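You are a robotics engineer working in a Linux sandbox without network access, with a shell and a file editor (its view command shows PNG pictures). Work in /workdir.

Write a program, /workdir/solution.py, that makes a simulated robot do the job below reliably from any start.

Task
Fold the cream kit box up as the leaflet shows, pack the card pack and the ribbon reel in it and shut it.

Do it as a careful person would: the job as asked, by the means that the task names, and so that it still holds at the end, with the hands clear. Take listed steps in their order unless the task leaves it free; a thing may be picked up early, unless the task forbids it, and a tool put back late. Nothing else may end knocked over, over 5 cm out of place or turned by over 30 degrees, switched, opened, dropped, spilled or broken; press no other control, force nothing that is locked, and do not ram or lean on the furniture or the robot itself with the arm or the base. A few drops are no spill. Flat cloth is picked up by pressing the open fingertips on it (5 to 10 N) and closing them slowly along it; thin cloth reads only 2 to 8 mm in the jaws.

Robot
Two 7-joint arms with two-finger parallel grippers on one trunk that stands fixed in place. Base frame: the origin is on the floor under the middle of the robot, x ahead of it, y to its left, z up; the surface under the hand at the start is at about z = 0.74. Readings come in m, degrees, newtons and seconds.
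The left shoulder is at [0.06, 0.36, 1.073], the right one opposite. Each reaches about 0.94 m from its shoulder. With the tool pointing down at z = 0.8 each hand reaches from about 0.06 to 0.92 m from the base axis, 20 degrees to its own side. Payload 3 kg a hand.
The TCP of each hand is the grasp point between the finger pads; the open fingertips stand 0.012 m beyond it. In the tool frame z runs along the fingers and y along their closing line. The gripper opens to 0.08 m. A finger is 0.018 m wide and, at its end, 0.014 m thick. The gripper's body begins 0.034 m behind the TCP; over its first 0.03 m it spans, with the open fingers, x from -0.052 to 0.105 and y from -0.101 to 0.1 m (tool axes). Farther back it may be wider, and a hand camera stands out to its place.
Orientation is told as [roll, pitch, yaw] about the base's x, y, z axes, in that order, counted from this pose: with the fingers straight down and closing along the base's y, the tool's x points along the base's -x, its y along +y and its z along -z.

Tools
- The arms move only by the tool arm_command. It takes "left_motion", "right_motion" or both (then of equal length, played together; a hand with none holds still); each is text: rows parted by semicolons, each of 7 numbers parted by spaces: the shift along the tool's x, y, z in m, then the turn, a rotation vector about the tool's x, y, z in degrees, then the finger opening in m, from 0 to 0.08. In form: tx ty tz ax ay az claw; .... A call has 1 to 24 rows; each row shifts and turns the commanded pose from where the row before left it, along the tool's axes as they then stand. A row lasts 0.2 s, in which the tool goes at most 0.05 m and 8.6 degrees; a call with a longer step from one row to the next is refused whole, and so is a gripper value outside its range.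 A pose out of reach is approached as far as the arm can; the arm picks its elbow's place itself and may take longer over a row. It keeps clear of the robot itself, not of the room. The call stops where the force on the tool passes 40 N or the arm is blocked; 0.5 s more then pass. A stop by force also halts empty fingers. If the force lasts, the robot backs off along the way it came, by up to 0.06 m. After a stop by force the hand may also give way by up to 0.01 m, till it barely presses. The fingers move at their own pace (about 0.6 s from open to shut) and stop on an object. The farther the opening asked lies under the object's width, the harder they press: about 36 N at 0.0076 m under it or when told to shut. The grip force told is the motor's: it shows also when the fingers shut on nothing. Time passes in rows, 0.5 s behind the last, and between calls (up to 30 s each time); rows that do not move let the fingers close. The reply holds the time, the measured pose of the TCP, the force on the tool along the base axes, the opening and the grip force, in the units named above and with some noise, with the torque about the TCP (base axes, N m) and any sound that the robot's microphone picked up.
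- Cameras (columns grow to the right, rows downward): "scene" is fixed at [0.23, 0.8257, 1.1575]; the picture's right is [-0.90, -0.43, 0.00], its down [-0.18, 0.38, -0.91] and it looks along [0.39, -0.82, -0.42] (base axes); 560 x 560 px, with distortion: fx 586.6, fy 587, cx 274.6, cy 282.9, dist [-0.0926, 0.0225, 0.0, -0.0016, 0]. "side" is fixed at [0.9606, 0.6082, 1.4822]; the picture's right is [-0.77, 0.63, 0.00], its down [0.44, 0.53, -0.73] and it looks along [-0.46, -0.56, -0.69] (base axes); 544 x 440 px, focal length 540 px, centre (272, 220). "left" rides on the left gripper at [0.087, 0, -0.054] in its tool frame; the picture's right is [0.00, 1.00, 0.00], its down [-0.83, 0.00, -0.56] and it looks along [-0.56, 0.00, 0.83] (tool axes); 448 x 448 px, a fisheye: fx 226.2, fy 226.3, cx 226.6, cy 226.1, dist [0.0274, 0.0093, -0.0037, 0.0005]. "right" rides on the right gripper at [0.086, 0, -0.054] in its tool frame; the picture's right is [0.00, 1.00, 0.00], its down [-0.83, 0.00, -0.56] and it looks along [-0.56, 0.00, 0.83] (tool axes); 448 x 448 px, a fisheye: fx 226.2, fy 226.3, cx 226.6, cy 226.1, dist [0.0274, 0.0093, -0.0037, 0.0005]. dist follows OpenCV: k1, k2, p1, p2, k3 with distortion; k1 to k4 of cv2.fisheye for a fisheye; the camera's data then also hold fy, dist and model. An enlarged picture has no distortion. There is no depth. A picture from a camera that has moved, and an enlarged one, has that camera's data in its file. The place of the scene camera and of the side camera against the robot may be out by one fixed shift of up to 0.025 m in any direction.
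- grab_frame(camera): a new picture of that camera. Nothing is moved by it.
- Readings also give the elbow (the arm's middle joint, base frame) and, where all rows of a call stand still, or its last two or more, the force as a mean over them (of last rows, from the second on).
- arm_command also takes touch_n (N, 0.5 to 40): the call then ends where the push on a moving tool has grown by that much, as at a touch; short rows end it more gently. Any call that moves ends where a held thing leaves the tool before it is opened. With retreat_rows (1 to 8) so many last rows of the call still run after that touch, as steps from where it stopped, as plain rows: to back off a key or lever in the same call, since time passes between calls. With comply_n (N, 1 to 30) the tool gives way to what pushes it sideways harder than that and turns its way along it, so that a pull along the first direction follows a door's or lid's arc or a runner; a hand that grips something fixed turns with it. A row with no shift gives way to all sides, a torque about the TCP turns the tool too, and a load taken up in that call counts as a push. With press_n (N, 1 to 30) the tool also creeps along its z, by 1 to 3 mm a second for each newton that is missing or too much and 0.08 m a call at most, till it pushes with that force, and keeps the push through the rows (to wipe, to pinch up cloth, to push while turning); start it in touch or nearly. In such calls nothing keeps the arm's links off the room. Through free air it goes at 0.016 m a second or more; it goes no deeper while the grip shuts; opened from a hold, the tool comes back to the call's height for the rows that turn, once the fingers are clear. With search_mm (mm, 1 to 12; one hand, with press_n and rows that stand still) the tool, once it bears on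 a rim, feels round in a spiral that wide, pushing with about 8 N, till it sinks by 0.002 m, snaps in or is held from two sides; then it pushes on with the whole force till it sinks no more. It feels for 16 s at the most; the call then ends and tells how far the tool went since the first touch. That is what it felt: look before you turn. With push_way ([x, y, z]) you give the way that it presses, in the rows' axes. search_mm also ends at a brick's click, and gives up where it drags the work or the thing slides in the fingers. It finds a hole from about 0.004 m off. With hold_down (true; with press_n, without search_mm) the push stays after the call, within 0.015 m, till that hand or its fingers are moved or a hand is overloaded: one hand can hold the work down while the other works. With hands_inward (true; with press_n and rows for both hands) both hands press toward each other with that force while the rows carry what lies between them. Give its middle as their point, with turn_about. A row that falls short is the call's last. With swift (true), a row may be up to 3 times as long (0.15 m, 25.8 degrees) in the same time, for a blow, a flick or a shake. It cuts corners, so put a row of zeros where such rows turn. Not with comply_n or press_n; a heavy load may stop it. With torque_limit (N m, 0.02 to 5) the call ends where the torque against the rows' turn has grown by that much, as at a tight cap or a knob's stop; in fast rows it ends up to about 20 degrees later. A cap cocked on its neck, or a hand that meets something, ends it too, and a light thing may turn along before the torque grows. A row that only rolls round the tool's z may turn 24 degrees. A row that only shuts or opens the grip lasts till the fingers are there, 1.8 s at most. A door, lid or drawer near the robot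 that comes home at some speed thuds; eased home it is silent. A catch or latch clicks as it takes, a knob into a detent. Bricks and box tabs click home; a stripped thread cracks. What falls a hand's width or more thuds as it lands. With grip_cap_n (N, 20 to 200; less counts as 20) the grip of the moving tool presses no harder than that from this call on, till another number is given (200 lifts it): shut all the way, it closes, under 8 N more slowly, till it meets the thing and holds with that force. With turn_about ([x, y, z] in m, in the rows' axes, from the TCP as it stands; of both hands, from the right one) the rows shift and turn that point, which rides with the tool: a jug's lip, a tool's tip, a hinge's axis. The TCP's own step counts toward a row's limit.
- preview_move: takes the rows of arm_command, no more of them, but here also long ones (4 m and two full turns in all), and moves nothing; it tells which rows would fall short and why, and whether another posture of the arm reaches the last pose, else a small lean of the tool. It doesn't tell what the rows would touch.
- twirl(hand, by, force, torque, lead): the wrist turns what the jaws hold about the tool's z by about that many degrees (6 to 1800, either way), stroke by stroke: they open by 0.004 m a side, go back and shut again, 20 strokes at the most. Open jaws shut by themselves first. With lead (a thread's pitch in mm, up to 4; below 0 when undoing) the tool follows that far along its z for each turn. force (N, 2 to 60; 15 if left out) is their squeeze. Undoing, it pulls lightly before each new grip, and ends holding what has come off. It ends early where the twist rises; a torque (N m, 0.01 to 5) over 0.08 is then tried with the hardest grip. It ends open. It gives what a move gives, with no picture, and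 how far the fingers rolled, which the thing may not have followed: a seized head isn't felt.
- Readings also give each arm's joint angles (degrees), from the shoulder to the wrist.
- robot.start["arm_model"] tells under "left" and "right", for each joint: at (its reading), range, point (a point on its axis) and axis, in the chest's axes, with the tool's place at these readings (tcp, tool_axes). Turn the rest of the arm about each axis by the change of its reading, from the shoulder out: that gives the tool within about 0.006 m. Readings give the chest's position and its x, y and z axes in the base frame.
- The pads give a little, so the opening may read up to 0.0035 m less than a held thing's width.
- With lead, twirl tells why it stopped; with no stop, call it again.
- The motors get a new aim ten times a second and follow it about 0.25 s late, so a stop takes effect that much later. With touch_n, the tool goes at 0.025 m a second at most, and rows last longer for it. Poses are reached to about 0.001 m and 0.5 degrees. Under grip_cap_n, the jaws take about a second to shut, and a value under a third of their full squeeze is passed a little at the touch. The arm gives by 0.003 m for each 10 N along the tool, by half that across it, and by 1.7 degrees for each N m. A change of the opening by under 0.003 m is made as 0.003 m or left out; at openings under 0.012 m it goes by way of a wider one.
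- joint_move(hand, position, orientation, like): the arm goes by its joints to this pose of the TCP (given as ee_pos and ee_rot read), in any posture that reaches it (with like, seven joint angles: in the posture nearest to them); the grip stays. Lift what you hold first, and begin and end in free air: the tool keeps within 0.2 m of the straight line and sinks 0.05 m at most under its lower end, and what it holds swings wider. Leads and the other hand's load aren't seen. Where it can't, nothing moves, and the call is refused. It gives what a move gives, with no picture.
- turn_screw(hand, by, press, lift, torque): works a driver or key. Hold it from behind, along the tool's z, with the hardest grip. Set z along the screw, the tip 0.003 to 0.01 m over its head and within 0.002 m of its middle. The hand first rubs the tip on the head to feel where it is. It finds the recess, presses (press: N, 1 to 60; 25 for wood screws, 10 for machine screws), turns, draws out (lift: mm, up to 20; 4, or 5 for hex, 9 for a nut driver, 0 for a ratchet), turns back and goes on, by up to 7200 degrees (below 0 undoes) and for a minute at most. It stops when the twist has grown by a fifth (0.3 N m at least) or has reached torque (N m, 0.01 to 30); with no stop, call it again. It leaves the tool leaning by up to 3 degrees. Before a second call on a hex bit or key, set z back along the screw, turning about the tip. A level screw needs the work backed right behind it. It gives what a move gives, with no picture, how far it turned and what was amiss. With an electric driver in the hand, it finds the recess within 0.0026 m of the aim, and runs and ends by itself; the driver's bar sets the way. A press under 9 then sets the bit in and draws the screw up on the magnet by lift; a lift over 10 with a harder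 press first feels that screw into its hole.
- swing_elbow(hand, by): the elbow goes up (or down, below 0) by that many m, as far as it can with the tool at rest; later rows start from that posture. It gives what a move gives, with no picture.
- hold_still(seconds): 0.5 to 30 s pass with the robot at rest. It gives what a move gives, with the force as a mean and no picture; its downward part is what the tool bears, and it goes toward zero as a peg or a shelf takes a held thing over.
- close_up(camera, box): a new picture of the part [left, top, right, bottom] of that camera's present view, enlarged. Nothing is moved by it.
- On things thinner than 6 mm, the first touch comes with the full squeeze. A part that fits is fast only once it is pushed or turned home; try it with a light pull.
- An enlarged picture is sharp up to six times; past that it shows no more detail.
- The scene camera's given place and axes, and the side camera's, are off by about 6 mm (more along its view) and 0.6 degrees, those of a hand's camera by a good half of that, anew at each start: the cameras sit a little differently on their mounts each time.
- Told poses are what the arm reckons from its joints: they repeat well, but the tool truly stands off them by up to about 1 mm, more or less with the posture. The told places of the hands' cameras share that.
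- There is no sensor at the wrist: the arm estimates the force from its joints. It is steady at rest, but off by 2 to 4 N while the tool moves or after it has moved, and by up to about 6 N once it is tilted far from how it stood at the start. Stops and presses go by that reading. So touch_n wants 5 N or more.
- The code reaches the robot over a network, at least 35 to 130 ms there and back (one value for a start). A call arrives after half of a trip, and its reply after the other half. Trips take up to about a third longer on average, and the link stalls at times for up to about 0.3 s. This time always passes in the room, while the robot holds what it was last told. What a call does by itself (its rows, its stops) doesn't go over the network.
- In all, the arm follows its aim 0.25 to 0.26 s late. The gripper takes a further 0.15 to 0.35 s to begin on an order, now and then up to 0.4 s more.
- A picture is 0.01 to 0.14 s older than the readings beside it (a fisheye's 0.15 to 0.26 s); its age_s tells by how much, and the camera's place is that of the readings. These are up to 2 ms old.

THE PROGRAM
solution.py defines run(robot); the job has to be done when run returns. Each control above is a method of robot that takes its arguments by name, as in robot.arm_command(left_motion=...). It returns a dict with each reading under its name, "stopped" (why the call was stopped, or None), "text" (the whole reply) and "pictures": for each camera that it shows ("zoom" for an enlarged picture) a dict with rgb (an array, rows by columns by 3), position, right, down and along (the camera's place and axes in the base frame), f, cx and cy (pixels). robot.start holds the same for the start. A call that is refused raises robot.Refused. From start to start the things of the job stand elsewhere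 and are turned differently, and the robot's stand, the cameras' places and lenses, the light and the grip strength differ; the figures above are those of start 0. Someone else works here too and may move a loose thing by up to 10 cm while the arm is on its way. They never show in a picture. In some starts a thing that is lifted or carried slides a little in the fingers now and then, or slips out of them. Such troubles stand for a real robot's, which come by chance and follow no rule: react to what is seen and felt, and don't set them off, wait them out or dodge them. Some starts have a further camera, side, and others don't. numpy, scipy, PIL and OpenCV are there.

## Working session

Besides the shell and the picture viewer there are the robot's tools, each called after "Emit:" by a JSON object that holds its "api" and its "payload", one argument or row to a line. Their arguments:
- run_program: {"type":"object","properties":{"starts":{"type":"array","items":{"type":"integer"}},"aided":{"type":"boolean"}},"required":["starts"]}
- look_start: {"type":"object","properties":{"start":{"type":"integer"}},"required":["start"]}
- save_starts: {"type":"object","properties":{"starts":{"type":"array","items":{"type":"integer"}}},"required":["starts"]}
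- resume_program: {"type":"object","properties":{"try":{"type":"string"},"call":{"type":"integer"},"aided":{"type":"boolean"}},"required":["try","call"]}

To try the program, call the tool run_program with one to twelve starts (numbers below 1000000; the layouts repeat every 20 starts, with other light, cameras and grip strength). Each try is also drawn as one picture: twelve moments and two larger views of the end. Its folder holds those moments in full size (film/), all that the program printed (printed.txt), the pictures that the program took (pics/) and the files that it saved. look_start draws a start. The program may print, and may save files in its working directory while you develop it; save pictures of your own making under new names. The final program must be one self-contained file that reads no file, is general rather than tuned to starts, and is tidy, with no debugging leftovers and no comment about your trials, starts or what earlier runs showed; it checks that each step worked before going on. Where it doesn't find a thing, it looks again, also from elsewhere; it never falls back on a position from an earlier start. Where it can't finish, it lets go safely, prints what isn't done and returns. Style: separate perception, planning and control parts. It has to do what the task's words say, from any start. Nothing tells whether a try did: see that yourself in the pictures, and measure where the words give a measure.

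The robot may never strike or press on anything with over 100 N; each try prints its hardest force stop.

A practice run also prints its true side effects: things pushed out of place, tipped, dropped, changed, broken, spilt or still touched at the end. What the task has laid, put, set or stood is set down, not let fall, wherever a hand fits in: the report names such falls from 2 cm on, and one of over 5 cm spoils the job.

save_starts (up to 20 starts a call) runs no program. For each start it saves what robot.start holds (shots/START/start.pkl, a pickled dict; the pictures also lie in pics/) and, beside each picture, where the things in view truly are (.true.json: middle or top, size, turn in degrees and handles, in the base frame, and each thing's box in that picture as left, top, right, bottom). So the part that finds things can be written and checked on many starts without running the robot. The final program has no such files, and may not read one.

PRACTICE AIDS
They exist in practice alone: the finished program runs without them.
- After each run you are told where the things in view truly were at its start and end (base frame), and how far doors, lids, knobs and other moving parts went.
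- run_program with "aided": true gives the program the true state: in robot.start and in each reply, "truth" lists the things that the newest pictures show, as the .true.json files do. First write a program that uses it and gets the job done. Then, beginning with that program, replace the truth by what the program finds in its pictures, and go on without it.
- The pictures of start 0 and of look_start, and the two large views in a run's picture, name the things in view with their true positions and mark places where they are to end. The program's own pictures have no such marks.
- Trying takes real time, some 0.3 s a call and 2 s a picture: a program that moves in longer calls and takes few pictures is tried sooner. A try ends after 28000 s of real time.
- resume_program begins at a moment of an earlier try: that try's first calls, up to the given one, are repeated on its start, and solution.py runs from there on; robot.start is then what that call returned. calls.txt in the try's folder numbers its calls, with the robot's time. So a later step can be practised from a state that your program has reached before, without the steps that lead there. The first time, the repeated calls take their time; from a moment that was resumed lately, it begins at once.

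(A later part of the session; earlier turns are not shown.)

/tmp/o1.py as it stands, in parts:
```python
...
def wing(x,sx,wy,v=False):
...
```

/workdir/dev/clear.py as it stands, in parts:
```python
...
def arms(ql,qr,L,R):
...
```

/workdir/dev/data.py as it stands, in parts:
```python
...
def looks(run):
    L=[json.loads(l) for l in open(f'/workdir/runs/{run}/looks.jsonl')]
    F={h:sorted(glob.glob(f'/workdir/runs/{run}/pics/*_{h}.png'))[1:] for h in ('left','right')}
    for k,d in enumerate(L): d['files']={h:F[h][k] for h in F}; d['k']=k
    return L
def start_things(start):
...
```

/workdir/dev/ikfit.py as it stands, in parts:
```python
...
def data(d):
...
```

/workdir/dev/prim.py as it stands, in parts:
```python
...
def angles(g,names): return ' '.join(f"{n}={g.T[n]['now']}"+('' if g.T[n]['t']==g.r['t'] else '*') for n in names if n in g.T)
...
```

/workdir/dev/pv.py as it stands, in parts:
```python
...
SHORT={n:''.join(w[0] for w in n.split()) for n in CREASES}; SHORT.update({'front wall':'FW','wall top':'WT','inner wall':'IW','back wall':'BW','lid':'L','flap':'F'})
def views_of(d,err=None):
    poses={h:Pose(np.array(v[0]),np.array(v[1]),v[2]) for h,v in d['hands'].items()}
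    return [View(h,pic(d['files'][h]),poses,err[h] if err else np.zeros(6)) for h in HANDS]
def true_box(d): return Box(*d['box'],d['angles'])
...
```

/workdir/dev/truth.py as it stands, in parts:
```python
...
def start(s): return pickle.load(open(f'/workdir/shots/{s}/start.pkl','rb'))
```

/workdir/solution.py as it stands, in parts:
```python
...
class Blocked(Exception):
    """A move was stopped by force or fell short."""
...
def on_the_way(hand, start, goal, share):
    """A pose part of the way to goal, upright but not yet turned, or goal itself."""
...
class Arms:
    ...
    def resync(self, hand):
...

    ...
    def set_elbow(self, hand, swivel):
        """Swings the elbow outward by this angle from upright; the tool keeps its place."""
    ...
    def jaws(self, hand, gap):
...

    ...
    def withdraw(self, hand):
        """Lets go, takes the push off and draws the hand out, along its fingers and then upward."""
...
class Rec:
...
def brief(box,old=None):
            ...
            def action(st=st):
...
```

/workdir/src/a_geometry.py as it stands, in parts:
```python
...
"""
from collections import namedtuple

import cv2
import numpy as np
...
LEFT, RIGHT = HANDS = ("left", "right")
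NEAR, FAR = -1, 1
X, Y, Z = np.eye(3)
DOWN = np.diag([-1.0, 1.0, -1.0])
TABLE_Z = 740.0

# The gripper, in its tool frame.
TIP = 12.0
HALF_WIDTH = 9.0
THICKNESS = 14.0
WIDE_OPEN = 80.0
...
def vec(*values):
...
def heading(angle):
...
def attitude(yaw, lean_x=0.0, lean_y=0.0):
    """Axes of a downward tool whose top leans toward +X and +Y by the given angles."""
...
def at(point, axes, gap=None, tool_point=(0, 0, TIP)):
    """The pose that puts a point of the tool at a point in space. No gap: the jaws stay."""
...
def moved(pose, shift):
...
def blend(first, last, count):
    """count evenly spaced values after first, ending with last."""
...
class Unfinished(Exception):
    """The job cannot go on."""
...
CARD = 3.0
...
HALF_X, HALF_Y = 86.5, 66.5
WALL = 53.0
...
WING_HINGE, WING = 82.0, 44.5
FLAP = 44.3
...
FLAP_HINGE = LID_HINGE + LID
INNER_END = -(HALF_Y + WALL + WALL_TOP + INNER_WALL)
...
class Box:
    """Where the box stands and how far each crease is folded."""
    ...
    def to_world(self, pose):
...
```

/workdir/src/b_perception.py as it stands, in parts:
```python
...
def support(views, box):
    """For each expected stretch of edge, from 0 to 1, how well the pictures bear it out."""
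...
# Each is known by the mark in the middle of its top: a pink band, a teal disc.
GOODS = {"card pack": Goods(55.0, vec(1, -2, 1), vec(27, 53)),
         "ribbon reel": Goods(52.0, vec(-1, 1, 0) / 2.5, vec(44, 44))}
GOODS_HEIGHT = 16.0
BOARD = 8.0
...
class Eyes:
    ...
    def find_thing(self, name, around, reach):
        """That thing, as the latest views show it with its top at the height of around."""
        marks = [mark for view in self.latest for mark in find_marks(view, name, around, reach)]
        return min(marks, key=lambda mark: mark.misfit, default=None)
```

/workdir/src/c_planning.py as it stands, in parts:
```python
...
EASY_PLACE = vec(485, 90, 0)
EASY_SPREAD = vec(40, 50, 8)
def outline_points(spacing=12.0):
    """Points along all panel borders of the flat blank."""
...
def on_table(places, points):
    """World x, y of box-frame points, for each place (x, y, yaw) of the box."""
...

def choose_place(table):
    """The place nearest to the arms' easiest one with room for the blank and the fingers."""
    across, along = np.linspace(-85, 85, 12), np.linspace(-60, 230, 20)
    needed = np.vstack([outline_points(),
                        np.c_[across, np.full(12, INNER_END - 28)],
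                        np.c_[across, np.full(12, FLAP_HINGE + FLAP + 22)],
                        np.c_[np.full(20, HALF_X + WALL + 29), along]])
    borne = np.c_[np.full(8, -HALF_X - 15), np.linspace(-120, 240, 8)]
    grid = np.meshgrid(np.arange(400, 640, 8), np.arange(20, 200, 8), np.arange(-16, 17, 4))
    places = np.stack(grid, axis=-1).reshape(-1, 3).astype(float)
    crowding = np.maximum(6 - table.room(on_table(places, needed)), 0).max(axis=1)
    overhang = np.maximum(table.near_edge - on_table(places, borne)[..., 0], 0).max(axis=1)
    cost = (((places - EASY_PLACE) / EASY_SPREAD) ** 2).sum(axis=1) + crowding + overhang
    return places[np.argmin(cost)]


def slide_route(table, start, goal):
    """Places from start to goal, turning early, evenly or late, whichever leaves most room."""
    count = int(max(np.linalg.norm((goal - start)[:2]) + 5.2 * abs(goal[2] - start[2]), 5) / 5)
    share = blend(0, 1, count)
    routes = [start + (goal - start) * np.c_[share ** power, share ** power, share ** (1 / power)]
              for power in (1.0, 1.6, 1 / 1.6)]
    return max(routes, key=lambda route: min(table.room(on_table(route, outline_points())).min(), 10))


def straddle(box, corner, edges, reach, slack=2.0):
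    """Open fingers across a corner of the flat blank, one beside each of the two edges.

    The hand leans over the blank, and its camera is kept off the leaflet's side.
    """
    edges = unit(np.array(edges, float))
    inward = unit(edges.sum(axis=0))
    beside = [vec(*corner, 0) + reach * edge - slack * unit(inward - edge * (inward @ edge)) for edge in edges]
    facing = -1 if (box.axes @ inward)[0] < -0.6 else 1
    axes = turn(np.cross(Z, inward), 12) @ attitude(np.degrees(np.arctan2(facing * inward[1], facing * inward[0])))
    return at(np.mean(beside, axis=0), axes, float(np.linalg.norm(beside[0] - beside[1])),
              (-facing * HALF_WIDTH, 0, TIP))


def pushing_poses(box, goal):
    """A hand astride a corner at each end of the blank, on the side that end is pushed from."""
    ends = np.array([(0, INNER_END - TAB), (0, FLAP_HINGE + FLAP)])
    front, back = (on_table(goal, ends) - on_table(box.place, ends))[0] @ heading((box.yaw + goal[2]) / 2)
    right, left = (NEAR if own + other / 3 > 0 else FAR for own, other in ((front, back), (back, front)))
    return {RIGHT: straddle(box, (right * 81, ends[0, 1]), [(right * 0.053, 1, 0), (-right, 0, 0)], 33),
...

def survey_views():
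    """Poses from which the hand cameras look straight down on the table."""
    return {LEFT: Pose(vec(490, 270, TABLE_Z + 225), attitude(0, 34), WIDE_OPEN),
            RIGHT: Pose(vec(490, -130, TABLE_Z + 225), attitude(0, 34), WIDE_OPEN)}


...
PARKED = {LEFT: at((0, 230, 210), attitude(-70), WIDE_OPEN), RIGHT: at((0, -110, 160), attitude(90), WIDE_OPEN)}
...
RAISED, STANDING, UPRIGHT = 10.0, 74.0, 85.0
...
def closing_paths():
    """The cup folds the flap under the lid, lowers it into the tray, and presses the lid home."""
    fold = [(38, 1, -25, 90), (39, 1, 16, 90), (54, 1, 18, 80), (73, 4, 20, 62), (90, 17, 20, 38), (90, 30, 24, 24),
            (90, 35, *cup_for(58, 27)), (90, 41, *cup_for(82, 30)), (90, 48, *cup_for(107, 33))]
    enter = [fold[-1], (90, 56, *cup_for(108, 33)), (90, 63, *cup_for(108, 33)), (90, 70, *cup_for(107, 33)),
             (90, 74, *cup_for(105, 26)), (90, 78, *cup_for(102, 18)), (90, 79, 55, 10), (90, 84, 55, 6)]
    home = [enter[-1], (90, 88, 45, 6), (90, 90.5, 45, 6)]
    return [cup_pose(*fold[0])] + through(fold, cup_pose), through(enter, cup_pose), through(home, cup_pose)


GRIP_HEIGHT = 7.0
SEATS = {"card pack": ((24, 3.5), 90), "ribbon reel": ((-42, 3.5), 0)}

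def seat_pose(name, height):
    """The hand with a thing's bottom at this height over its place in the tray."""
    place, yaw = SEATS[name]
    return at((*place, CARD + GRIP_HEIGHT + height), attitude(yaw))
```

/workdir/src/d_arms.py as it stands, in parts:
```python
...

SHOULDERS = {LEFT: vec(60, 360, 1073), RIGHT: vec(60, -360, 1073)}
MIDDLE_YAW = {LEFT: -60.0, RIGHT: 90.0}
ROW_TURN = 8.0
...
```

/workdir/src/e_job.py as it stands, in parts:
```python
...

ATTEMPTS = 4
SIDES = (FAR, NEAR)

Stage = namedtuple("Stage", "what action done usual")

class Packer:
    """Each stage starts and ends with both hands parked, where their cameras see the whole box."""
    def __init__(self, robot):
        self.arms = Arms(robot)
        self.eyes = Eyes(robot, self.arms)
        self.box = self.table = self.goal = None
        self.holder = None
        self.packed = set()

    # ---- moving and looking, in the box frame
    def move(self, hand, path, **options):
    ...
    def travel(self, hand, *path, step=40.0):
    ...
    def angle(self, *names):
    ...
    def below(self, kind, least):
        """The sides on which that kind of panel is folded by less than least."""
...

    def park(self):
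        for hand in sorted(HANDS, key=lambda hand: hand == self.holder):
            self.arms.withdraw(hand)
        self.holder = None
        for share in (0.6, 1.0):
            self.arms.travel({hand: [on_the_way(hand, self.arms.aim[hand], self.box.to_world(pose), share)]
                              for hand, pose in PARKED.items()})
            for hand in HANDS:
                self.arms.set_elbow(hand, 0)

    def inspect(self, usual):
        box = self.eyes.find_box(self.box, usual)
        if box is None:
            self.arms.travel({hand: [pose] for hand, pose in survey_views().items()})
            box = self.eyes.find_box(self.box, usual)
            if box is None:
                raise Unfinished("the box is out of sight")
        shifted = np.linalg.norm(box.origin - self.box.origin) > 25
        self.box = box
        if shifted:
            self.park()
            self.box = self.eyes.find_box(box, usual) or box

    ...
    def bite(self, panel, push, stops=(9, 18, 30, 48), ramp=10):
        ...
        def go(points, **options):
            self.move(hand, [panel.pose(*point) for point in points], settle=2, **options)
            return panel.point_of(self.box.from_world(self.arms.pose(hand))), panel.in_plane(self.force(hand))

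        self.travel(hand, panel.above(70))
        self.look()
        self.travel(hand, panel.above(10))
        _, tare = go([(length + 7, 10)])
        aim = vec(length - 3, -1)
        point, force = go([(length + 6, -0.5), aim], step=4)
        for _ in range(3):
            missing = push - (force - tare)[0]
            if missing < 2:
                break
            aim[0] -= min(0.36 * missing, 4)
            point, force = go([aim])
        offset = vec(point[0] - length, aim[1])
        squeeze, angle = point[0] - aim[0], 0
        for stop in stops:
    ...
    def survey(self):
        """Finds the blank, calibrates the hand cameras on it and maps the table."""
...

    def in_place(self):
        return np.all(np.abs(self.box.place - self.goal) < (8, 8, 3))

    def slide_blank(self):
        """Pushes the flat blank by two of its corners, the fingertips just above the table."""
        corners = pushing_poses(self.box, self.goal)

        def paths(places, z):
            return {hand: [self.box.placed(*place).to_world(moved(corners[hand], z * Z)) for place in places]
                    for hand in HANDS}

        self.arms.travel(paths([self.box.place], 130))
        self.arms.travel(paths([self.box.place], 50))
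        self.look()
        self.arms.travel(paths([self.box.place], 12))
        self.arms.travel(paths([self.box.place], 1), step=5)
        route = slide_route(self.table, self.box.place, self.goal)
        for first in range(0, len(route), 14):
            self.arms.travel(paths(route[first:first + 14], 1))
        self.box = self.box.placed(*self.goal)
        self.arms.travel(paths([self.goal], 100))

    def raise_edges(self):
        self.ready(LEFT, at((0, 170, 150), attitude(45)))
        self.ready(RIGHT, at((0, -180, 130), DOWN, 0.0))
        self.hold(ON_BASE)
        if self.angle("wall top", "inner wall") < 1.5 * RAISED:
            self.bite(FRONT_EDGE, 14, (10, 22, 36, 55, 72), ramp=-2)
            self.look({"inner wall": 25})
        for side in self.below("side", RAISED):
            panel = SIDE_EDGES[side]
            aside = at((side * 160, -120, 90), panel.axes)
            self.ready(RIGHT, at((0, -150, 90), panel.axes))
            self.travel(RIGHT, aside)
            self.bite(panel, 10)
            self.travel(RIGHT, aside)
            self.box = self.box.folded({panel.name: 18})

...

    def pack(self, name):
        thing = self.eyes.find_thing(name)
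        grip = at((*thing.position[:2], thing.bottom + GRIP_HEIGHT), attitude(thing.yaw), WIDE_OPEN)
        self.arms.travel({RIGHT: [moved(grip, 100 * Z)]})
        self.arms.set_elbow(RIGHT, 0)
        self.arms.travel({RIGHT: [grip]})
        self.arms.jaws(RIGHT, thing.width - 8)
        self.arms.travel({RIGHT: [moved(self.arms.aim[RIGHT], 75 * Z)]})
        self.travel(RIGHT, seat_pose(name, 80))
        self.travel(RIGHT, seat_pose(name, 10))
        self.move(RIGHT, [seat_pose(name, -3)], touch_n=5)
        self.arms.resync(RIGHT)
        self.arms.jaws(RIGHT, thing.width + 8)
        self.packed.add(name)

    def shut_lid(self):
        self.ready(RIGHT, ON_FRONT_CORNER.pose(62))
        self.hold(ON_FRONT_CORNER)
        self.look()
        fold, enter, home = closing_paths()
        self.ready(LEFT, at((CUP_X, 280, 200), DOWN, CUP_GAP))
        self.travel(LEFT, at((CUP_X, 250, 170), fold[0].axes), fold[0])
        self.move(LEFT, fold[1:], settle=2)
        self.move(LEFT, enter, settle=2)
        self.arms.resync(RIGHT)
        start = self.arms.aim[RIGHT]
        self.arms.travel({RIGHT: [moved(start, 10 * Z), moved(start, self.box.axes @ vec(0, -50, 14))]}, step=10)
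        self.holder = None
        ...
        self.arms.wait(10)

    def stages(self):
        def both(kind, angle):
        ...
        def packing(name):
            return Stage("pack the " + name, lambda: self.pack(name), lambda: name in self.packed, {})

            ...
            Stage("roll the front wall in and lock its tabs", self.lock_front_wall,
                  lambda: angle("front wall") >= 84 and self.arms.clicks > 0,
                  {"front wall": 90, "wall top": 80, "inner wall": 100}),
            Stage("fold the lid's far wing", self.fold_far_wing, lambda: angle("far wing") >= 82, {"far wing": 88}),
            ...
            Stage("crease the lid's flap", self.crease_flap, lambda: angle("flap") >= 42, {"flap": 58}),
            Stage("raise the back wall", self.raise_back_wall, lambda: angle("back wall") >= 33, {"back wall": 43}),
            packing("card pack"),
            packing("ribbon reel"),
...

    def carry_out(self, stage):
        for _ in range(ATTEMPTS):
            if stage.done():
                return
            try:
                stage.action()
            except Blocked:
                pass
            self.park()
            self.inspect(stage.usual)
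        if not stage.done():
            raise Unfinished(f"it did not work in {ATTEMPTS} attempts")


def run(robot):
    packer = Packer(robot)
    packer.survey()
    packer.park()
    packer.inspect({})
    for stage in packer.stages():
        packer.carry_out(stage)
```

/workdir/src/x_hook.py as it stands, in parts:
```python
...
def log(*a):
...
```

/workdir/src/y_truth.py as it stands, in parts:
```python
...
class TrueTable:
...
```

```bash
cd /workdir && ls runs/062_start11/pics | head -8 && python3 - <<'E'
s=open('src/c_planning.py').read()
a=s.index('def choose_place'); b=s.index('def slide_route')
s=s[:a]+'''def choose_place(table):
    """The place nearest to the arms' easiest one that leaves room for the blank and the fingers.

    The base has to lie on the table and the right hand has to reach the far side and the near wing.
    A finger cannot get at an edge of the card that lies just behind the table's edge.
    """
    needed = np.vstack([outline_points(), blend((-75, INNER_END - 48), (15, INNER_END - 42), 10),
                        blend((0, FLAP_HINGE + FLAP + 55), (65, FLAP_HINGE + FLAP + 32), 6),
                        blend((HALF_X + WALL + 29, -70), (HALF_X + WALL + 29, 230), 20)])
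    borne = np.array([(-HALF_X - 15, -120), (-HALF_X - 15, 240)])
    farthest = np.array([(153, 18), (-140, 187)])
    near_edges = np.array([(-HALF_X - WALL, -40), (-WING_HINGE - WING, 187)])
    grid = np.meshgrid(np.arange(400, 620, 5), np.arange(20, 200, 5), np.arange(-12, 13, 3))
    places = np.stack(grid, axis=-1).reshape(-1, 3).astype(float)
    faults = (8 - table.room(on_table(places, needed)),
              table.near_edge - on_table(places, borne)[..., 0],
              np.linalg.norm(on_table(places, farthest) - SHOULDERS[RIGHT][:2], axis=-1) - 795,
              (12 - np.abs(on_table(places, near_edges)[..., 0] - table.near_edge - 4)) / 2)
    cost = (((places - EASY_PLACE) / EASY_SPREAD) ** 2).sum(axis=1)
    return places[np.argmin(cost + sum(np.maximum(fault, 0).max(axis=1) for fault in faults))]


'''+s[b:]
a=s.index('def slide_route'); b=s.index('def survey_views')
s=s[:a]+'''def slide_route(table, start, goal):
    """Places from start to goal; x, y and yaw change early or late, whichever leaves most room."""
    def worth(powers):
        room = table.room(on_table(route(powers), outline_points())).min(axis=1)
        return np.minimum(room, 15).mean() + min(room.min(), 8) - 0.1 * np.abs(np.log(powers)).sum()

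    def route(powers):
        return start + (goal - start) * blend(0, 1, count)[:, None] ** powers

    count = int(max(np.linalg.norm((goal - start)[:2]) + 5.2 * abs(goal[2] - start[2]), 5) / 4)
    return route(max(product((1.0, 2.0), repeat=3), key=worth))


def in_notch(side, end, x, y):
    """Closed fingers in a notch of the flat blank, leaning over it; end is the notch's sign of Y."""
    return at((side * (x + 2.5), end * (y + 2.5), 0), attitude(0, -9 * side, -9 * end), 0.0,
              (side * HALF_WIDTH, -end * THICKNESS, TIP))


def pushing_poses(box, goal):
    """A hand in a notch at each end of the blank, on the side that end is pushed from."""
    ends = np.array([(0, -130), (0, 240)])
    front, back = (on_table(goal, ends) - on_table(box.place, ends))[0] @ heading((box.yaw + goal[2]) / 2)
    right, left = (NEAR if own + other / 3 > 0 else FAR for own, other in ((front, back), (back, front)))
    return {RIGHT: in_notch(right, -1, 84, 123), LEFT: in_notch(left, 1, 82.5, 235)}


'''+s[b:]
s=s.replace('"""Poses from which the hand cameras look straight down on the table."""','"""Poses from which the hand cameras overlook the table."""').replace('attitude(0, 34), WIDE_OPEN','attitude(0, 20), WIDE_OPEN')
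s=s.replace("home = [enter[-1], (90, 88, 45, 6), (90, 90.5, 45, 6)]","home = [enter[-1], (90, 87, 45, 6), (90, 89.5, 45, 6)]")
a=s.index('def seat_pose')
s=s[:a]+'''def seat_pose(name, height, y=None):
    """The hand with a thing's bottom at this height over its seat in the tray, or before it at y."""
    (x, own_y), yaw = SEATS[name]
    return at((x, own_y if y is None else y, CARD + GRIP_HEIGHT + height), attitude(yaw))


def over_thing(thing, height, gap=None):
    """The hand over a thing, its fingertips at this height above the table."""
    return at((*thing.top[:2], TABLE_Z + height), attitude(thing.yaw), gap)
'''
open('src/c_planning.py','w').write(s)

s=open('src/a_geometry.py').read()
s=s.replace("from collections import namedtuple\n","from collections import namedtuple\nfrom itertools import product\n")
s=s.replace("TABLE_Z = 740.0\n","TABLE_Z = 740.0\nSHOULDERS = {LEFT: np.array([60.0, 360, 1073]), RIGHT: np.array([60.0, -360, 1073])}\n")
open('src/a_geometry.py','w').write(s)
s=open('src/d_arms.py').read()
s=s.replace("SHOULDERS = {LEFT: vec(60, 360, 1073), RIGHT: vec(60, -360, 1073)}\n","")
open('src/d_arms.py','w').write(s)
E
cat > /tmp/t5.py <<'E'
exec(open('dev/pv.py').read())
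exec(open('src/y_truth.py').read().split('class Eyes')[0])
for s in range(20):
    T=start_things(s); b=T['cream kit box']; box=Box(b['centre'][0]*1000,b['centre'][1]*1000,b['yaw'])
    for edge in ((228,328,428)):
        if edge>box.x-135 or edge<box.x-330: continue
        tb=TrueTable(T,box); tb.near_edge=edge; t0=time.time(); g=choose_place(tb); r=slide_route(tb,box.place,g)
        room=tb.room(on_table(r,outline_points())).min(axis=1)
        print(s,edge,'leaf' if 'leaflet' in T else '-',box.place,'->',g,f'room {room[0]:.0f} {room.min():.0f} {room[-1]:.0f} front {tb.room(on_table(g,blend((-75, INNER_END - 48), (15, INNER_END - 42), 10))).min():.0f} reach',np.linalg.norm(on_table(g,np.array([(153, 18), (-140, 187)]))-SHOULDERS[RIGHT][:2],axis=-1).round(),f'{time.time()-t0:.1f}s')
E
python3 /tmp/t5.py
```

```text
000_left.json
000_left.png
000_right.json
000_right.png
000_scene.json
000_scene.png
000_side.json
000_side.png
0 328 leaf [623. 159.  29.] -> [485.  90.   0.] room 15 15 15 front 12 reach [[744. 698.]] 1.5s
0 428 leaf [623. 159.  29.] -> [530. 120.   0.] room 14 14 44 front 6 reach [[798. 744.]] 1.3s
1 228 leaf [539.  65. -14.] -> [485.  90.   0.] room 20 20 58 front 14 reach [[744. 698.]] 1.1s
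1 328 leaf [539.  65. -14.] -> [485.  90.   0.] room 20 20 58 front 14 reach [[744. 698.]] 1.2s
2 228 leaf [471. 112.   1.] -> [435. 100.   0.] room 8 8 41 front 11 reach [[712. 688.]] 1.0s
2 328 leaf [471. 112.   1.] -> [435. 100.   0.] room 8 8 41 front 11 reach [[712. 688.]] 1.2s
3 228 leaf [403. 160. -19.] -> [470. 125.   3.] room 46 44 44 front 9 reach [[759. 714.]] 1.1s
4 328 - [644. 160.  24.] -> [485.  90.   0.] room 51 38 40 front 33 reach [[744. 698.]] 0.7s
4 428 - [644. 160.  24.] -> [530.  90.   0.] room 51 20 20 front 12 reach [[779. 717.]] 0.6s
5 228 leaf [504.  95.  27.] -> [480.  95.   0.] room 29 29 34 front 9 reach [[743. 700.]] 1.1s
5 328 leaf [504.  95.  27.] -> [485. 100.   0.] room 29 29 37 front 13 reach [[750. 707.]] 1.4s
6 228 leaf [450. 129. -21.] -> [500. 130.   0.] room 31 31 42 front 9 reach [[781. 740.]] 1.1s
7 328 - [583. 136.  -4.] -> [485. 130.   0.] room 8 8 29 front 11 reach [[770. 735.]] 0.6s
7 428 - [583. 136.  -4.] -> [540. 135.  -9.] room 8 8 15 front 9 reach [[801. 794.]] 0.6s
8 228 leaf [398.   3.  12.] -> [470.  90.   3.] room 99 40 40 front 99 reach [[736. 681.]] 0.6s
9 328 - [632.  91. -21.] -> [485.  90.   0.] room 57 57 87 front 58 reach [[744. 698.]] 0.8s
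9 428 - [632.  91. -21.] -> [530.  90.   0.] room 56 56 79 front 50 reach [[779. 717.]] 0.6s
10 228 leaf [414. 158.  13.] -> [485. 125.   0.] room 82 44 44 front 10 reach [[766. 730.]] 1.1s
11 428 - [686.  90.  15.] -> [530.  90.   0.] room 82 80 89 front 66 reach [[779. 717.]] 0.6s
12 328 - [569. 107.  -6.] -> [485.  90.   0.] room 59 51 51 front 27 reach [[744. 698.]] 0.6s
12 428 - [569. 107.  -6.] -> [530.  90.   0.] room 58 49 49 front 12 reach [[779. 717.]] 0.6s
13 228 - [459. 169.  -3.] -> [500. 140.   0.] room 58 46 46 front 9 reach [[787. 750.]] 0.7s
14 228 - [531.  16.   9.] -> [485.  90.   0.] room 46 46 99 front 99 reach [[744. 698.]] 0.6s
14 328 - [531.  16.   9.] -> [485.  90.   0.] room 46 46 99 front 99 reach [[744. 698.]] 0.7s
15 228 leaf [422. 168.   0.] -> [415. 105.  -3.] room 33 33 36 front 15 reach [[696. 696.]] 1.5s
16 228 leaf [537.  17.   4.] -> [485.  90.   0.] room 37 37 99 front 70 reach [[744. 698.]] 1.4s
16 328 leaf [537.  17.   4.] -> [485.  90.   0.] room 37 37 99 front 70 reach [[744. 698.]] 1.2s
17 228 leaf [487. 134. -17.] -> [455. 100.   0.] room 9 9 31 front 24 reach [[727. 695.]] 1.6s
17 328 leaf [487. 134. -17.] -> [455. 105.   3.] room 9 9 28 front 28 reach [[735. 690.]] 1.3s
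18 328 - [567.  97. -27.] -> [485.  90.   0.] room 66 65 75 front 40 reach [[744. 698.]] 0.7s
18 428 - [567.  97. -27.] -> [530.  90.   0.] room 66 63 71 front 36 reach [[779. 717.]] 0.7s
19 328 - [572. 113.   9.] -> [485.  95.   0.] room 88 56 56 front 11 reach [[747. 702.]] 1.0s
19 428 - [572. 113.   9.] -> [530.  90.   0.] room 88 59 59 front 17 reach [[779. 717.]] 0.7s
```

```bash
cd /workdir && python3 - <<'E'
s=open('src/c_planning.py').read()
s=s.replace("borne = np.array([(-HALF_X - 15, -120), (-HALF_X - 15, 240)])","borne = np.array([(-HALF_X - 20, -120), (-HALF_X - 20, 240)])")
open('src/c_planning.py','w').write(s)

s=open('src/e_job.py').read()
s=s.replace("ATTEMPTS = 4","ATTEMPTS = 5")
s=s.replace('''        self.holder = None
        self.packed = set()
''','''        self.holder = None
        self.attempt = 0
''')
a=s.index("    def park(self):"); b=s.index("    def inspect(")
s=s[:a]+'''    def withdraw(self):
        for hand in sorted(HANDS, key=lambda hand: hand == self.holder):
            self.arms.withdraw(hand)
        self.holder = None

    def park(self):
        for _ in range(3):
            with suppress(Blocked):
                self.withdraw()
                for share in (0.6, 1.0):
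                    self.arms.travel({hand: [on_the_way(hand, self.arms.aim[hand], self.box.to_world(pose), share)]
                                      for hand, pose in PARKED.items()})
                    for hand in HANDS:
                        self.arms.set_elbow(hand, 0)
                return
        raise Unfinished("the hands cannot be drawn back")

'''+s[b:]
s=s.replace('''        aim = vec(length - 3, -1)
        point, force = go([(length + 6, -0.5), aim], step=4)
''','''        aim = vec(length - 3, BITE_HEIGHTS[self.attempt])
        point, force = go([(length + 6, aim[1] + 0.5), aim], step=4)
''')
s=s.replace("SIDES = (FAR, NEAR)\n","SIDES = (FAR, NEAR)\nBITE_HEIGHTS = (-1.0, 0.7, -1.5, 0.0, 1.2)\n")
s=s.replace('''        self.arms.travel(paths([self.box.place], 12))
        self.arms.travel(paths([self.box.place], 1), step=5)
''','''        self.arms.travel(paths([self.box.place], 28))
        if not self.arms.move(paths([self.box.place], 5), step=5, touch_n=8):
            raise Blocked("something is in the way")
        self.arms.travel(paths([self.box.place], 1), step=5)
''')
s=s.replace('''    def raise_edges(self):
''','''    def raise_edges(self):
        if max(self.box.angles.values()) < RAISED and not self.in_place(2):
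            self.slide_blank()
            return
''')
s=s.replace('''    def in_place(self):
        return np.all(np.abs(self.box.place - self.goal) < (8, 8, 3))
''','''    def in_place(self, leniency=1):
        return np.all(np.abs(self.box.place - self.goal) < leniency * vec(6, 6, 2))
''')
a=s.index("    def pack(self, name):"); b=s.index("    def shut_lid")
s=s[:a]+'''    def see_thing(self, name, around, reach):
        self.eyes.views([RIGHT])
        return self.eyes.find_thing(name, around, reach)

    def seek(self, name):
        """Looks over the table for a thing, then hovers over it until it is seen right below."""
        for shift in ((0, 0, 0), (110, -50, 0), (-80, -60, 0), (0, 120, 30)):
            self.arms.travel({RIGHT: [moved(survey_views()[RIGHT], vec(*shift))]})
            thing = self.see_thing(name, vec(560, -70, TABLE_Z + BOARD + GOODS_HEIGHT), 380)
            for _ in range(4):
                if thing is None:
                    break
                self.arms.travel({RIGHT: [over_thing(thing, 70, GOODS[name].width + 18)]})
                self.arms.set_elbow(RIGHT, 0)
                last, thing = thing, self.see_thing(name, thing.top, 130)
                if thing and np.linalg.norm(thing.top - last.top) < 8 and heading(thing.yaw - last.yaw)[0] > 0.97:
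                    return thing
        raise Blocked(f"the {name} is out of sight")

    def lower(self, pose, slack):
        """Lowers the right hand toward a pose until it touches; True if that is within slack of it."""
        for _ in range(3):
            self.arms.move({RIGHT: [pose]}, step=4, touch_n=6)
            self.arms.resync(RIGHT)
            if self.arms.aim[RIGHT].position[2] - pose.position[2] < slack:
                return True
        return False

    def carry(self, *path):
        if not self.arms.travel({RIGHT: path}, step=25):
            raise Blocked("the thing has slipped out")

    def pack(self, name):
        """Feels for the surface beside a thing, takes it, and sets it on its seat in the tray."""
        thing, width = self.seek(name), GOODS[name].width
        self.arms.travel({RIGHT: [over_thing(thing, 32)]})
        if not self.lower(over_thing(thing, -2), BOARD + 6):
            raise Blocked("something is in the way")
        level = BOARD if self.arms.aim[RIGHT].position[2] - TIP - TABLE_Z > 5 else 0
        grip = over_thing(thing, level + GRIP_HEIGHT)
        self.arms.travel({RIGHT: [grip]})
        self.arms.jaws(RIGHT, width - 9)
        if abs(self.arms.pose(RIGHT).gap - width + 1) > 5:
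            raise Blocked("the jaws have missed the thing")
        way = [over_thing(thing, 42), *map(self.box.to_world, (seat_pose(name, 32, -140), seat_pose(name, 66, -135),
                                                               seat_pose(name, 66)))]
        self.carry(*way)
        hand = self.arms.aim[RIGHT].position
        held = self.see_thing(name, hand + (GOODS_HEIGHT - GRIP_HEIGHT - TIP) * Z, 60)
        shift = np.clip((hand - held.top) * (1, 1, 0), -12, 12) if held else 0
        self.carry(moved(way[-1], shift))
        if not self.lower(moved(self.box.to_world(seat_pose(name, -3)), shift), 14):
            self.carry(*way[::-1])
            self.lower(moved(grip, -3 * Z), 14)
        self.arms.jaws(RIGHT, width + 8)

    def in_tray(self, name):
        seat = self.box.origin + self.box.axes @ vec(*SEATS[name][0], CARD + GOODS_HEIGHT)
        thing = self.eyes.find_thing(name, seat, 70)
        return thing is not None and np.linalg.norm(thing.top - seat) < 18

'''+s[b:]
s=s.replace("lambda: name in self.packed, {})","lambda: self.in_tray(name), {})")
s=s.replace('''lambda: angle("front wall") >= 84 and self.arms.clicks > 0,
                  {"front wall": 90, "wall top": 80, "inner wall": 100}),''','''lambda: angle("front wall") >= 84 and self.arms.clicks > 0,
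                  {"front wall": 90, "wall top": 88, "inner wall": 92, **both("side", 89), **both("front ear", 90)}),''')
s=s.replace('''lambda: angle("back wall") >= 33, {"back wall": 43}),''','''lambda: angle("back wall") >= 33,
                  {"back wall": 43, "flap": 49, **both("wing", 88)}),''')
a=s.index("    def carry_out(")
s=s[:a]+'''    def carry_out(self, stage):
        for self.attempt in range(ATTEMPTS):
            if stage.done():
                return
            with suppress(Blocked, self.arms.robot.Refused):
                stage.action()
            self.park()
            self.inspect(stage.usual)
        if not stage.done():
            raise Unfinished(f"it did not work in {ATTEMPTS} attempts")


def run(robot):
    packer = Packer(robot)
    stages = packer.stages()
    try:
        packer.survey()
        packer.park()
        packer.inspect({})
        while stages:
            packer.carry_out(stages[0])
            stages.pop(0)
    except (Unfinished, Blocked, robot.Refused) as trouble:
        with suppress(Blocked, robot.Refused):
            packer.withdraw()
        print(f"Not done: {'; '.join(stage.what for stage in stages)}. Reason: {trouble}.")
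'''
open('src/e_job.py','w').write(s)
s=open('src/a_geometry.py').read()
s=s.replace("from itertools import product\n","from contextlib import suppress\nfrom itertools import product\n")
open('src/a_geometry.py','w').write(s)

s=open('src/b_perception.py').read()
s=s.replace('''        return min(marks, key=lambda mark: mark.misfit, default=None)
''','''        if not marks:
            return None
        best = min(marks, key=lambda mark: mark.misfit)
        alike = [mark.top for mark in marks if np.linalg.norm(mark.top - best.top) < 8]
        return best._replace(top=np.median(alike, axis=0))
''').replace("vec(27, 53)","vec(28, 54)")
open('src/b_perception.py','w').write(s)
E
cat > src/y_see.py <<'E'
RealEyes=Eyes
class Eyes(RealEyes):
    count={'left':0,'right':0}; old=None
    def views(s,hands=HANDS):
        V=RealEyes.views(s,hands); s.idx={}
        for h in hands: s.count[h]+=1; s.idx[h]=s.count[h]
        return V
    def note(s,tag,found=None,prior=None,expected=None,name=None):
        b=s.robot.true_box(); T=s.robot.T
        with open('looks.jsonl','a') as f:
            print(json.dumps(dict(tag=tag,n=s.robot.n,idx=s.idx,box=b and [b.x,b.y,b.yaw],angles=b and b.angles,expected=expected,name=name,errors={h:list(e) for h,e in s.errors.items()},
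                found=found and [found.x,found.y,found.yaw,found.angles],prior=prior and [prior.x,prior.y,prior.yaw,prior.angles],things={k:T.get(k) for k in ('card pack','ribbon reel','goods board','leaflet')},
                hands={h:[list(s.arms.pose(h).position),s.arms.pose(h).axes.tolist(),s.arms.pose(h).gap] for h in HANDS})),file=f)
        if tag in ('calib','thing'): return
        if found is None: log(f'  #{s.robot.n} {tag} LOST',brief(b) if b else ''); return
        sup=support(s.latest,found).mean()
        diff=(f'err{np.round(found.place-b.place,1)} '+' '.join(f'{SHORT[n]}:{found.angles[n]:.0f}/{a:.0f}' for n,a in b.angles.items() if abs(a-found.angles[n])>4.5 and n in (expected or {}))) if b else ''
        if tag!='look' or expected or sup<0.7 or (b and np.abs(found.place-b.place).max()>2): log(f'  #{s.robot.n} {tag} {brief(found,s.old)} s{sup:.2f} {diff}',f"tilt{T['cream kit box']['tilt']}" if b and T['cream kit box']['tilt'] else ''); s.old=found
    def find_blank(s): r=RealEyes.find_blank(s); s.note('survey',r); return r
    def add_views(s): RealEyes.add_views(s); s.note('calib')
    def calibrate(s,box):
        r=RealEyes.calibrate(s,box); b=s.robot.true_box(); log('  calib',r and brief(r),r and b and np.round(r.place-b.place,1)); return r
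    def map_table(s,b):
        t=RealEyes.map_table(s,b); log('  edge',t.near_edge,'goal',choose_place(t)); return t
    def follow(s,box,usual): r=RealEyes.follow(s,box,usual); s.note('look',r,box,usual); return r
    def find_box(s,box,usual): r=RealEyes.find_box(s,box,usual); s.note('PARK',r,box,usual); return r
    def find_thing(s,name,around,reach):
        r=RealEyes.find_thing(s,name,around,reach); s.note('thing',name=[name,list(around),reach]); t=s.robot.T.get(name)
        if r or reach!=70: log(f'  #{s.robot.n} {name[:4]} r{reach}',r and f'{r.top} yaw{r.yaw:.0f} m{r.misfit:.2f}',t and r and f"err{r.top-vec(*t['centre'])*1000-8*Z} {(r.yaw-t['yaw'])%180-90:.0f} tilt{t['tilt']}")
        return r
def recall(run_looks,errors,goal=None):
    def prepare(P):
        P.eyes.errors={h:vec(*e) for h,e in errors.items()}; P.box=Box(*run_looks); P.goal=P.box.place; P.eyes.views()
    return prepare
E
python3 - <<'E'
s=open('/workdir/dev/data.py').read()
s=s.replace("    for k,d in enumerate(L): d['files']={h:F[h][k] for h in F}; d['k']=k","    for k,d in enumerate(L): d['files']={h:F[h][i-1] for h,i in d['idx'].items()} if 'idx' in d else {h:F[h][k] for h in F}; d['k']=k")
open('/workdir/dev/data.py','w').write(s)
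s=open('/workdir/dev/pv.py').read()
s=s.replace("for h in HANDS]","for h in d['files']]").replace("def views_of(d,err=None):\n","def views_of(d,err=None):\n    if err is None and 'errors' in d: err={h:np.array(e) for h,e in d['errors'].items()}\n")
open('/workdir/dev/pv.py','w').write(s)
E
dev/build.sh see && python3 -c "
import ast;ast.parse(open('/workdir/solution.py').read())" && tail -3 solution.py; python3 -m pyflakes solution.py 2>/dev/null | head
```

```text
def run(robot):
    practise(robot,Packer)
```

Emit:
{"api": "run_program", "payload": {
  "starts": [7,0],
  "aided": true
}}

```text
start 7: the program ran to its end; ended at 1092 s after 528 calls; force stops 0; side effects: none; picture: runs/063_start7/film.png
truly, at the start (base frame, m): cream kit box middle [0.583, 0.136, 0.741], turned -4.0 degrees; card pack middle [0.572, -0.139, 0.756], turned 112.0 degrees; cream kit box inside top [0.583, 0.138, 0.743], turned -4.0 degrees; ribbon reel middle [0.449, -0.181, 0.756], turned 109.0 degrees; goods board middle [0.506, -0.162, 0.744], turned 109.0 degrees; cream kit box lid middle [0.597, 0.317, 0.741], turned to -0.0 degrees (shut 90.0, open 0.0); cream kit box left lid wing middle [0.495, 0.328, 0.741], turned to 0.0 degrees (shut 90.0, open 0.0); cream kit box back wall middle [0.59, 0.229, 0.741], turned to -0.0 degrees (shut 90.0, open 0.0); cream kit box lid flap middle [0.603, 0.4, 0.741], turned to 0.0 degrees (shut 90.0, open 0.0); cream kit box left back ear middle [0.477, 0.237, 0.741], turned to 0.0 degrees (shut 90.0, open 0.0); cream kit box right lid wing middle [0.698, 0.313, 0.741], turned to 0.0 degrees (shut 90.0, open 0.0); cream kit box right back ear middle [0.703, 0.22, 0.741], turned to 0.0 degrees (shut 90.0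, open 0.0); cream kit box left side middle [0.47, 0.145, 0.741], turned to -0.0 degrees (shut 90.0, open 0.0); cream kit box inner wall middle [0.572, -0.016, 0.741], turned to -0.0 degrees (shut 90.0, open 0.0); cream kit box wall top middle [0.574, 0.013, 0.741], turned to -0.0 degrees (shut 90.0, open 0.0); cream kit box right side middle [0.696, 0.128, 0.741], turned to -0.0 degrees (shut 90.0, open 0.0)
truly, at the end (base frame, m): cream kit box middle [0.49, 0.111, 0.741], turned 1.0 degrees; card pack middle [0.512, 0.116, 0.751], turned -179.0 degrees; cream kit box inside top [0.49, 0.113, 0.743], turned 1.0 degrees; ribbon reel middle [0.447, 0.115, 0.751], turned 110.0 degrees; cream kit box wall top middle [0.491, 0.048, 0.795], turned to 78.3 degrees (shut 90.0, open 0.0); cream kit box front wall middle [0.491, 0.045, 0.768], turned to 89.6 degrees (shut 90.0, open 0.0); cream kit box inner wall middle [0.491, 0.052, 0.77], turned to 100.8 degrees (shut 90.0, open 0.0); cream kit box lid flap middle [0.491, 0.056, 0.771], turned to 87.8 degrees (shut 90.0, open 0.0); cream kit box left front ear middle [0.434, 0.047, 0.768], turned to 89.6 degrees (shut 90.0, open 0.0); cream kit box right front ear middle [0.549, 0.049, 0.768], turned to 89.6 degrees (shut 90.0, open 0.0); cream kit box lid middle [0.49, 0.117, 0.794], turned to 92.1 degrees (shut 90.0, open 0.0); cream kit box left lid wing middle [0.408, 0.114, 0.774], turned to 88.0 degrees (shut 90.0, open 0.0); cream kit box right lid wing middle [0.573, 0.116, 0.774], turned to 89.1 degrees (shut 90.0, open 0.0); cream kit box left side middle [0.403, 0.11, 0.768], turned to 89.4 degrees (shut 90.0, open 0.0); cream kit box right side middle [0.577, 0.113, 0.768], turned to 89.4 degrees (shut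 90.0, open 0.0); cream kit box back wall middle [0.489, 0.179, 0.768], turned to 88.6 degrees (shut 90.0, open 0.0)
truly, parts that move: cream kit box lid turns from 90 (shut) to 0 (open) degrees: -0 at the start, -0.9 to 92.1 on the way, 92.1 at the end; cream kit box left lid wing turns from 90 (shut) to 0 (open) degrees: 0 at the start, 0 to 145.4 on the way, 88 at the end; cream kit box back wall turns from 90 (shut) to 0 (open) degrees: -0 at the start, -2.7 to 88.8 on the way, 88.6 at the end; cream kit box lid flap turns from 90 (shut) to 0 (open) degrees: 0 at the start, 0 to 100.7 on the way, 87.8 at the end; cream kit box left back ear turns from 90 (shut) to 0 (open) degrees: 0 at the start, -20.6 to 146.3 on the way, 89.5 at the end; cream kit box right lid wing turns from 90 (shut) to 0 (open) degrees: 0 at the start, 0 to 149.5 on the way, 89.1 at the end; cream kit box right back ear turns from 90 (shut) to 0 (open) degrees: 0 at the start, -19.9 to 143 on the way, 89.5 at the end; cream kit box left side turns from 90 (shut) to 0 (open) degrees: -0 at the start, -0 to 145.3 on the way, 89.4 at the end

start 0: the program ran to its end; ended at 89 s after 56 calls; force stops 0; side effects: none; picture: runs/063_start0/film.png
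truly, at the start (base frame, m): cream kit box middle [0.623, 0.159, 0.741], turned 29.0 degrees; card pack middle [0.593, -0.164, 0.756], turned -85.0 degrees; cream kit box inside top [0.623, 0.16, 0.743], turned 29.0 degrees; ribbon reel middle [0.723, -0.16, 0.756], turned -88.0 degrees; cream kit box right lid wing middle [0.622, 0.369, 0.741], turned to 0.0 degrees (shut 90.0, open 0.0); cream kit box right back ear middle [0.677, 0.295, 0.741], turned to 0.0 degrees (shut 90.0, open 0.0); cream kit box back wall middle [0.578, 0.24, 0.741], turned to -0.0 degrees (shut 90.0, open 0.0); cream kit box lid middle [0.535, 0.317, 0.741], turned to -0.0 degrees (shut 90.0, open 0.0); goods board middle [0.663, -0.162, 0.744], turned -88.0 degrees; cream kit box right side middle [0.722, 0.215, 0.741], turned to -0.0 degrees (shut 90.0, open 0.0); cream kit box lid flap middle [0.494, 0.39, 0.741], turned to 0.0 degrees (shut 90.0, open 0.0); cream kit box left lid wing middle [0.444, 0.27, 0.741], turned to 0.0 degrees (shut 90.0, open 0.0); cream kit box left back ear middle [0.48, 0.184, 0.741], turned to 0.0 degrees (shut 90.0, open 0.0); cream kit box right front ear middle [0.767, 0.134, 0.741], turned to -0.0 degrees (shut 90.0, open 0.0); cream kit box left side middle [0.525, 0.103, 0.741], turned to -0.0 degrees (shut 90.0, open 0.0); leaflet middle [0.901, 0.15, 0.873], turned -81.0 degrees
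truly, at the end (base frame, m): cream kit box middle [0.623, 0.159, 0.741], turned 29.0 degrees; card pack middle [0.593, -0.164, 0.756], turned -85.0 degrees; cream kit box inside top [0.623, 0.16, 0.743], turned 29.0 degrees; ribbon reel middle [0.723, -0.16, 0.756], turned -88.0 degrees; cream kit box wall top middle [0.684, 0.052, 0.741], turned to -0.0 degrees (shut 90.0, open 0.0); cream kit box front wall middle [0.669, 0.078, 0.741], turned to -0.0 degrees (shut 90.0, open 0.0); cream kit box inner wall middle [0.698, 0.026, 0.741], turned to -0.0 degrees (shut 90.0, open 0.0); cream kit box right front ear middle [0.767, 0.134, 0.741], turned to -0.0 degrees (shut 90.0, open 0.0); cream kit box left front ear middle [0.57, 0.023, 0.741], turned to -0.0 degrees (shut 90.0, open 0.0); cream kit box lid flap middle [0.494, 0.39, 0.741], turned to 0.0 degrees (shut 90.0, open 0.0); cream kit box lid middle [0.535, 0.317, 0.741], turned to -0.0 degrees (shut 90.0, open 0.0); cream kit box right side middle [0.722, 0.215, 0.741], turned to -0.0 degrees (shut 90.0, open 0.0); cream kit box left side middle [0.525, 0.103, 0.741], turned to -0.0 degrees (shut 90.0, open 0.0); cream kit box right lid wing middle [0.622, 0.369, 0.741], turned to 0.0 degrees (shut 90.0, open 0.0); leaflet middle [0.901, 0.15, 0.873], turned -81.0 degrees; cream kit box left lid wing middle [0.444, 0.27, 0.741], turned to 0.0 degrees (shut 90.0, open 0.0)
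truly, parts that move: cream kit box right lid wing turns from 90 (shut) to 0 (open) degrees: 0 at the start, 0 to 0 on the way, 0 at the end; cream kit box right back ear turns from 90 (shut) to 0 (open) degrees: 0 at the start, 0 to 0 on the way, 0 at the end; cream kit box back wall turns from 90 (shut) to 0 (open) degrees: -0 at the start, -0 to -0 on the way, -0 at the end; cream kit box lid turns from 90 (shut) to 0 (open) degrees: -0 at the start, -0 to -0 on the way, -0 at the end; cream kit box right side turns from 90 (shut) to 0 (open) degrees: -0 at the start, -0 to -0 on the way, -0 at the end; cream kit box lid flap turns from 90 (shut) to 0 (open) degrees: 0 at the start, 0 to 0 on the way, 0 at the end; cream kit box left lid wing turns from 90 (shut) to 0 (open) degrees: 0 at the start, 0 to 0 on the way, 0 at the end; cream kit box left back ear turns from 90 (shut) to 0 (open) degrees: 0 at the start, 0 to 0 on the way, 0 at the end
```

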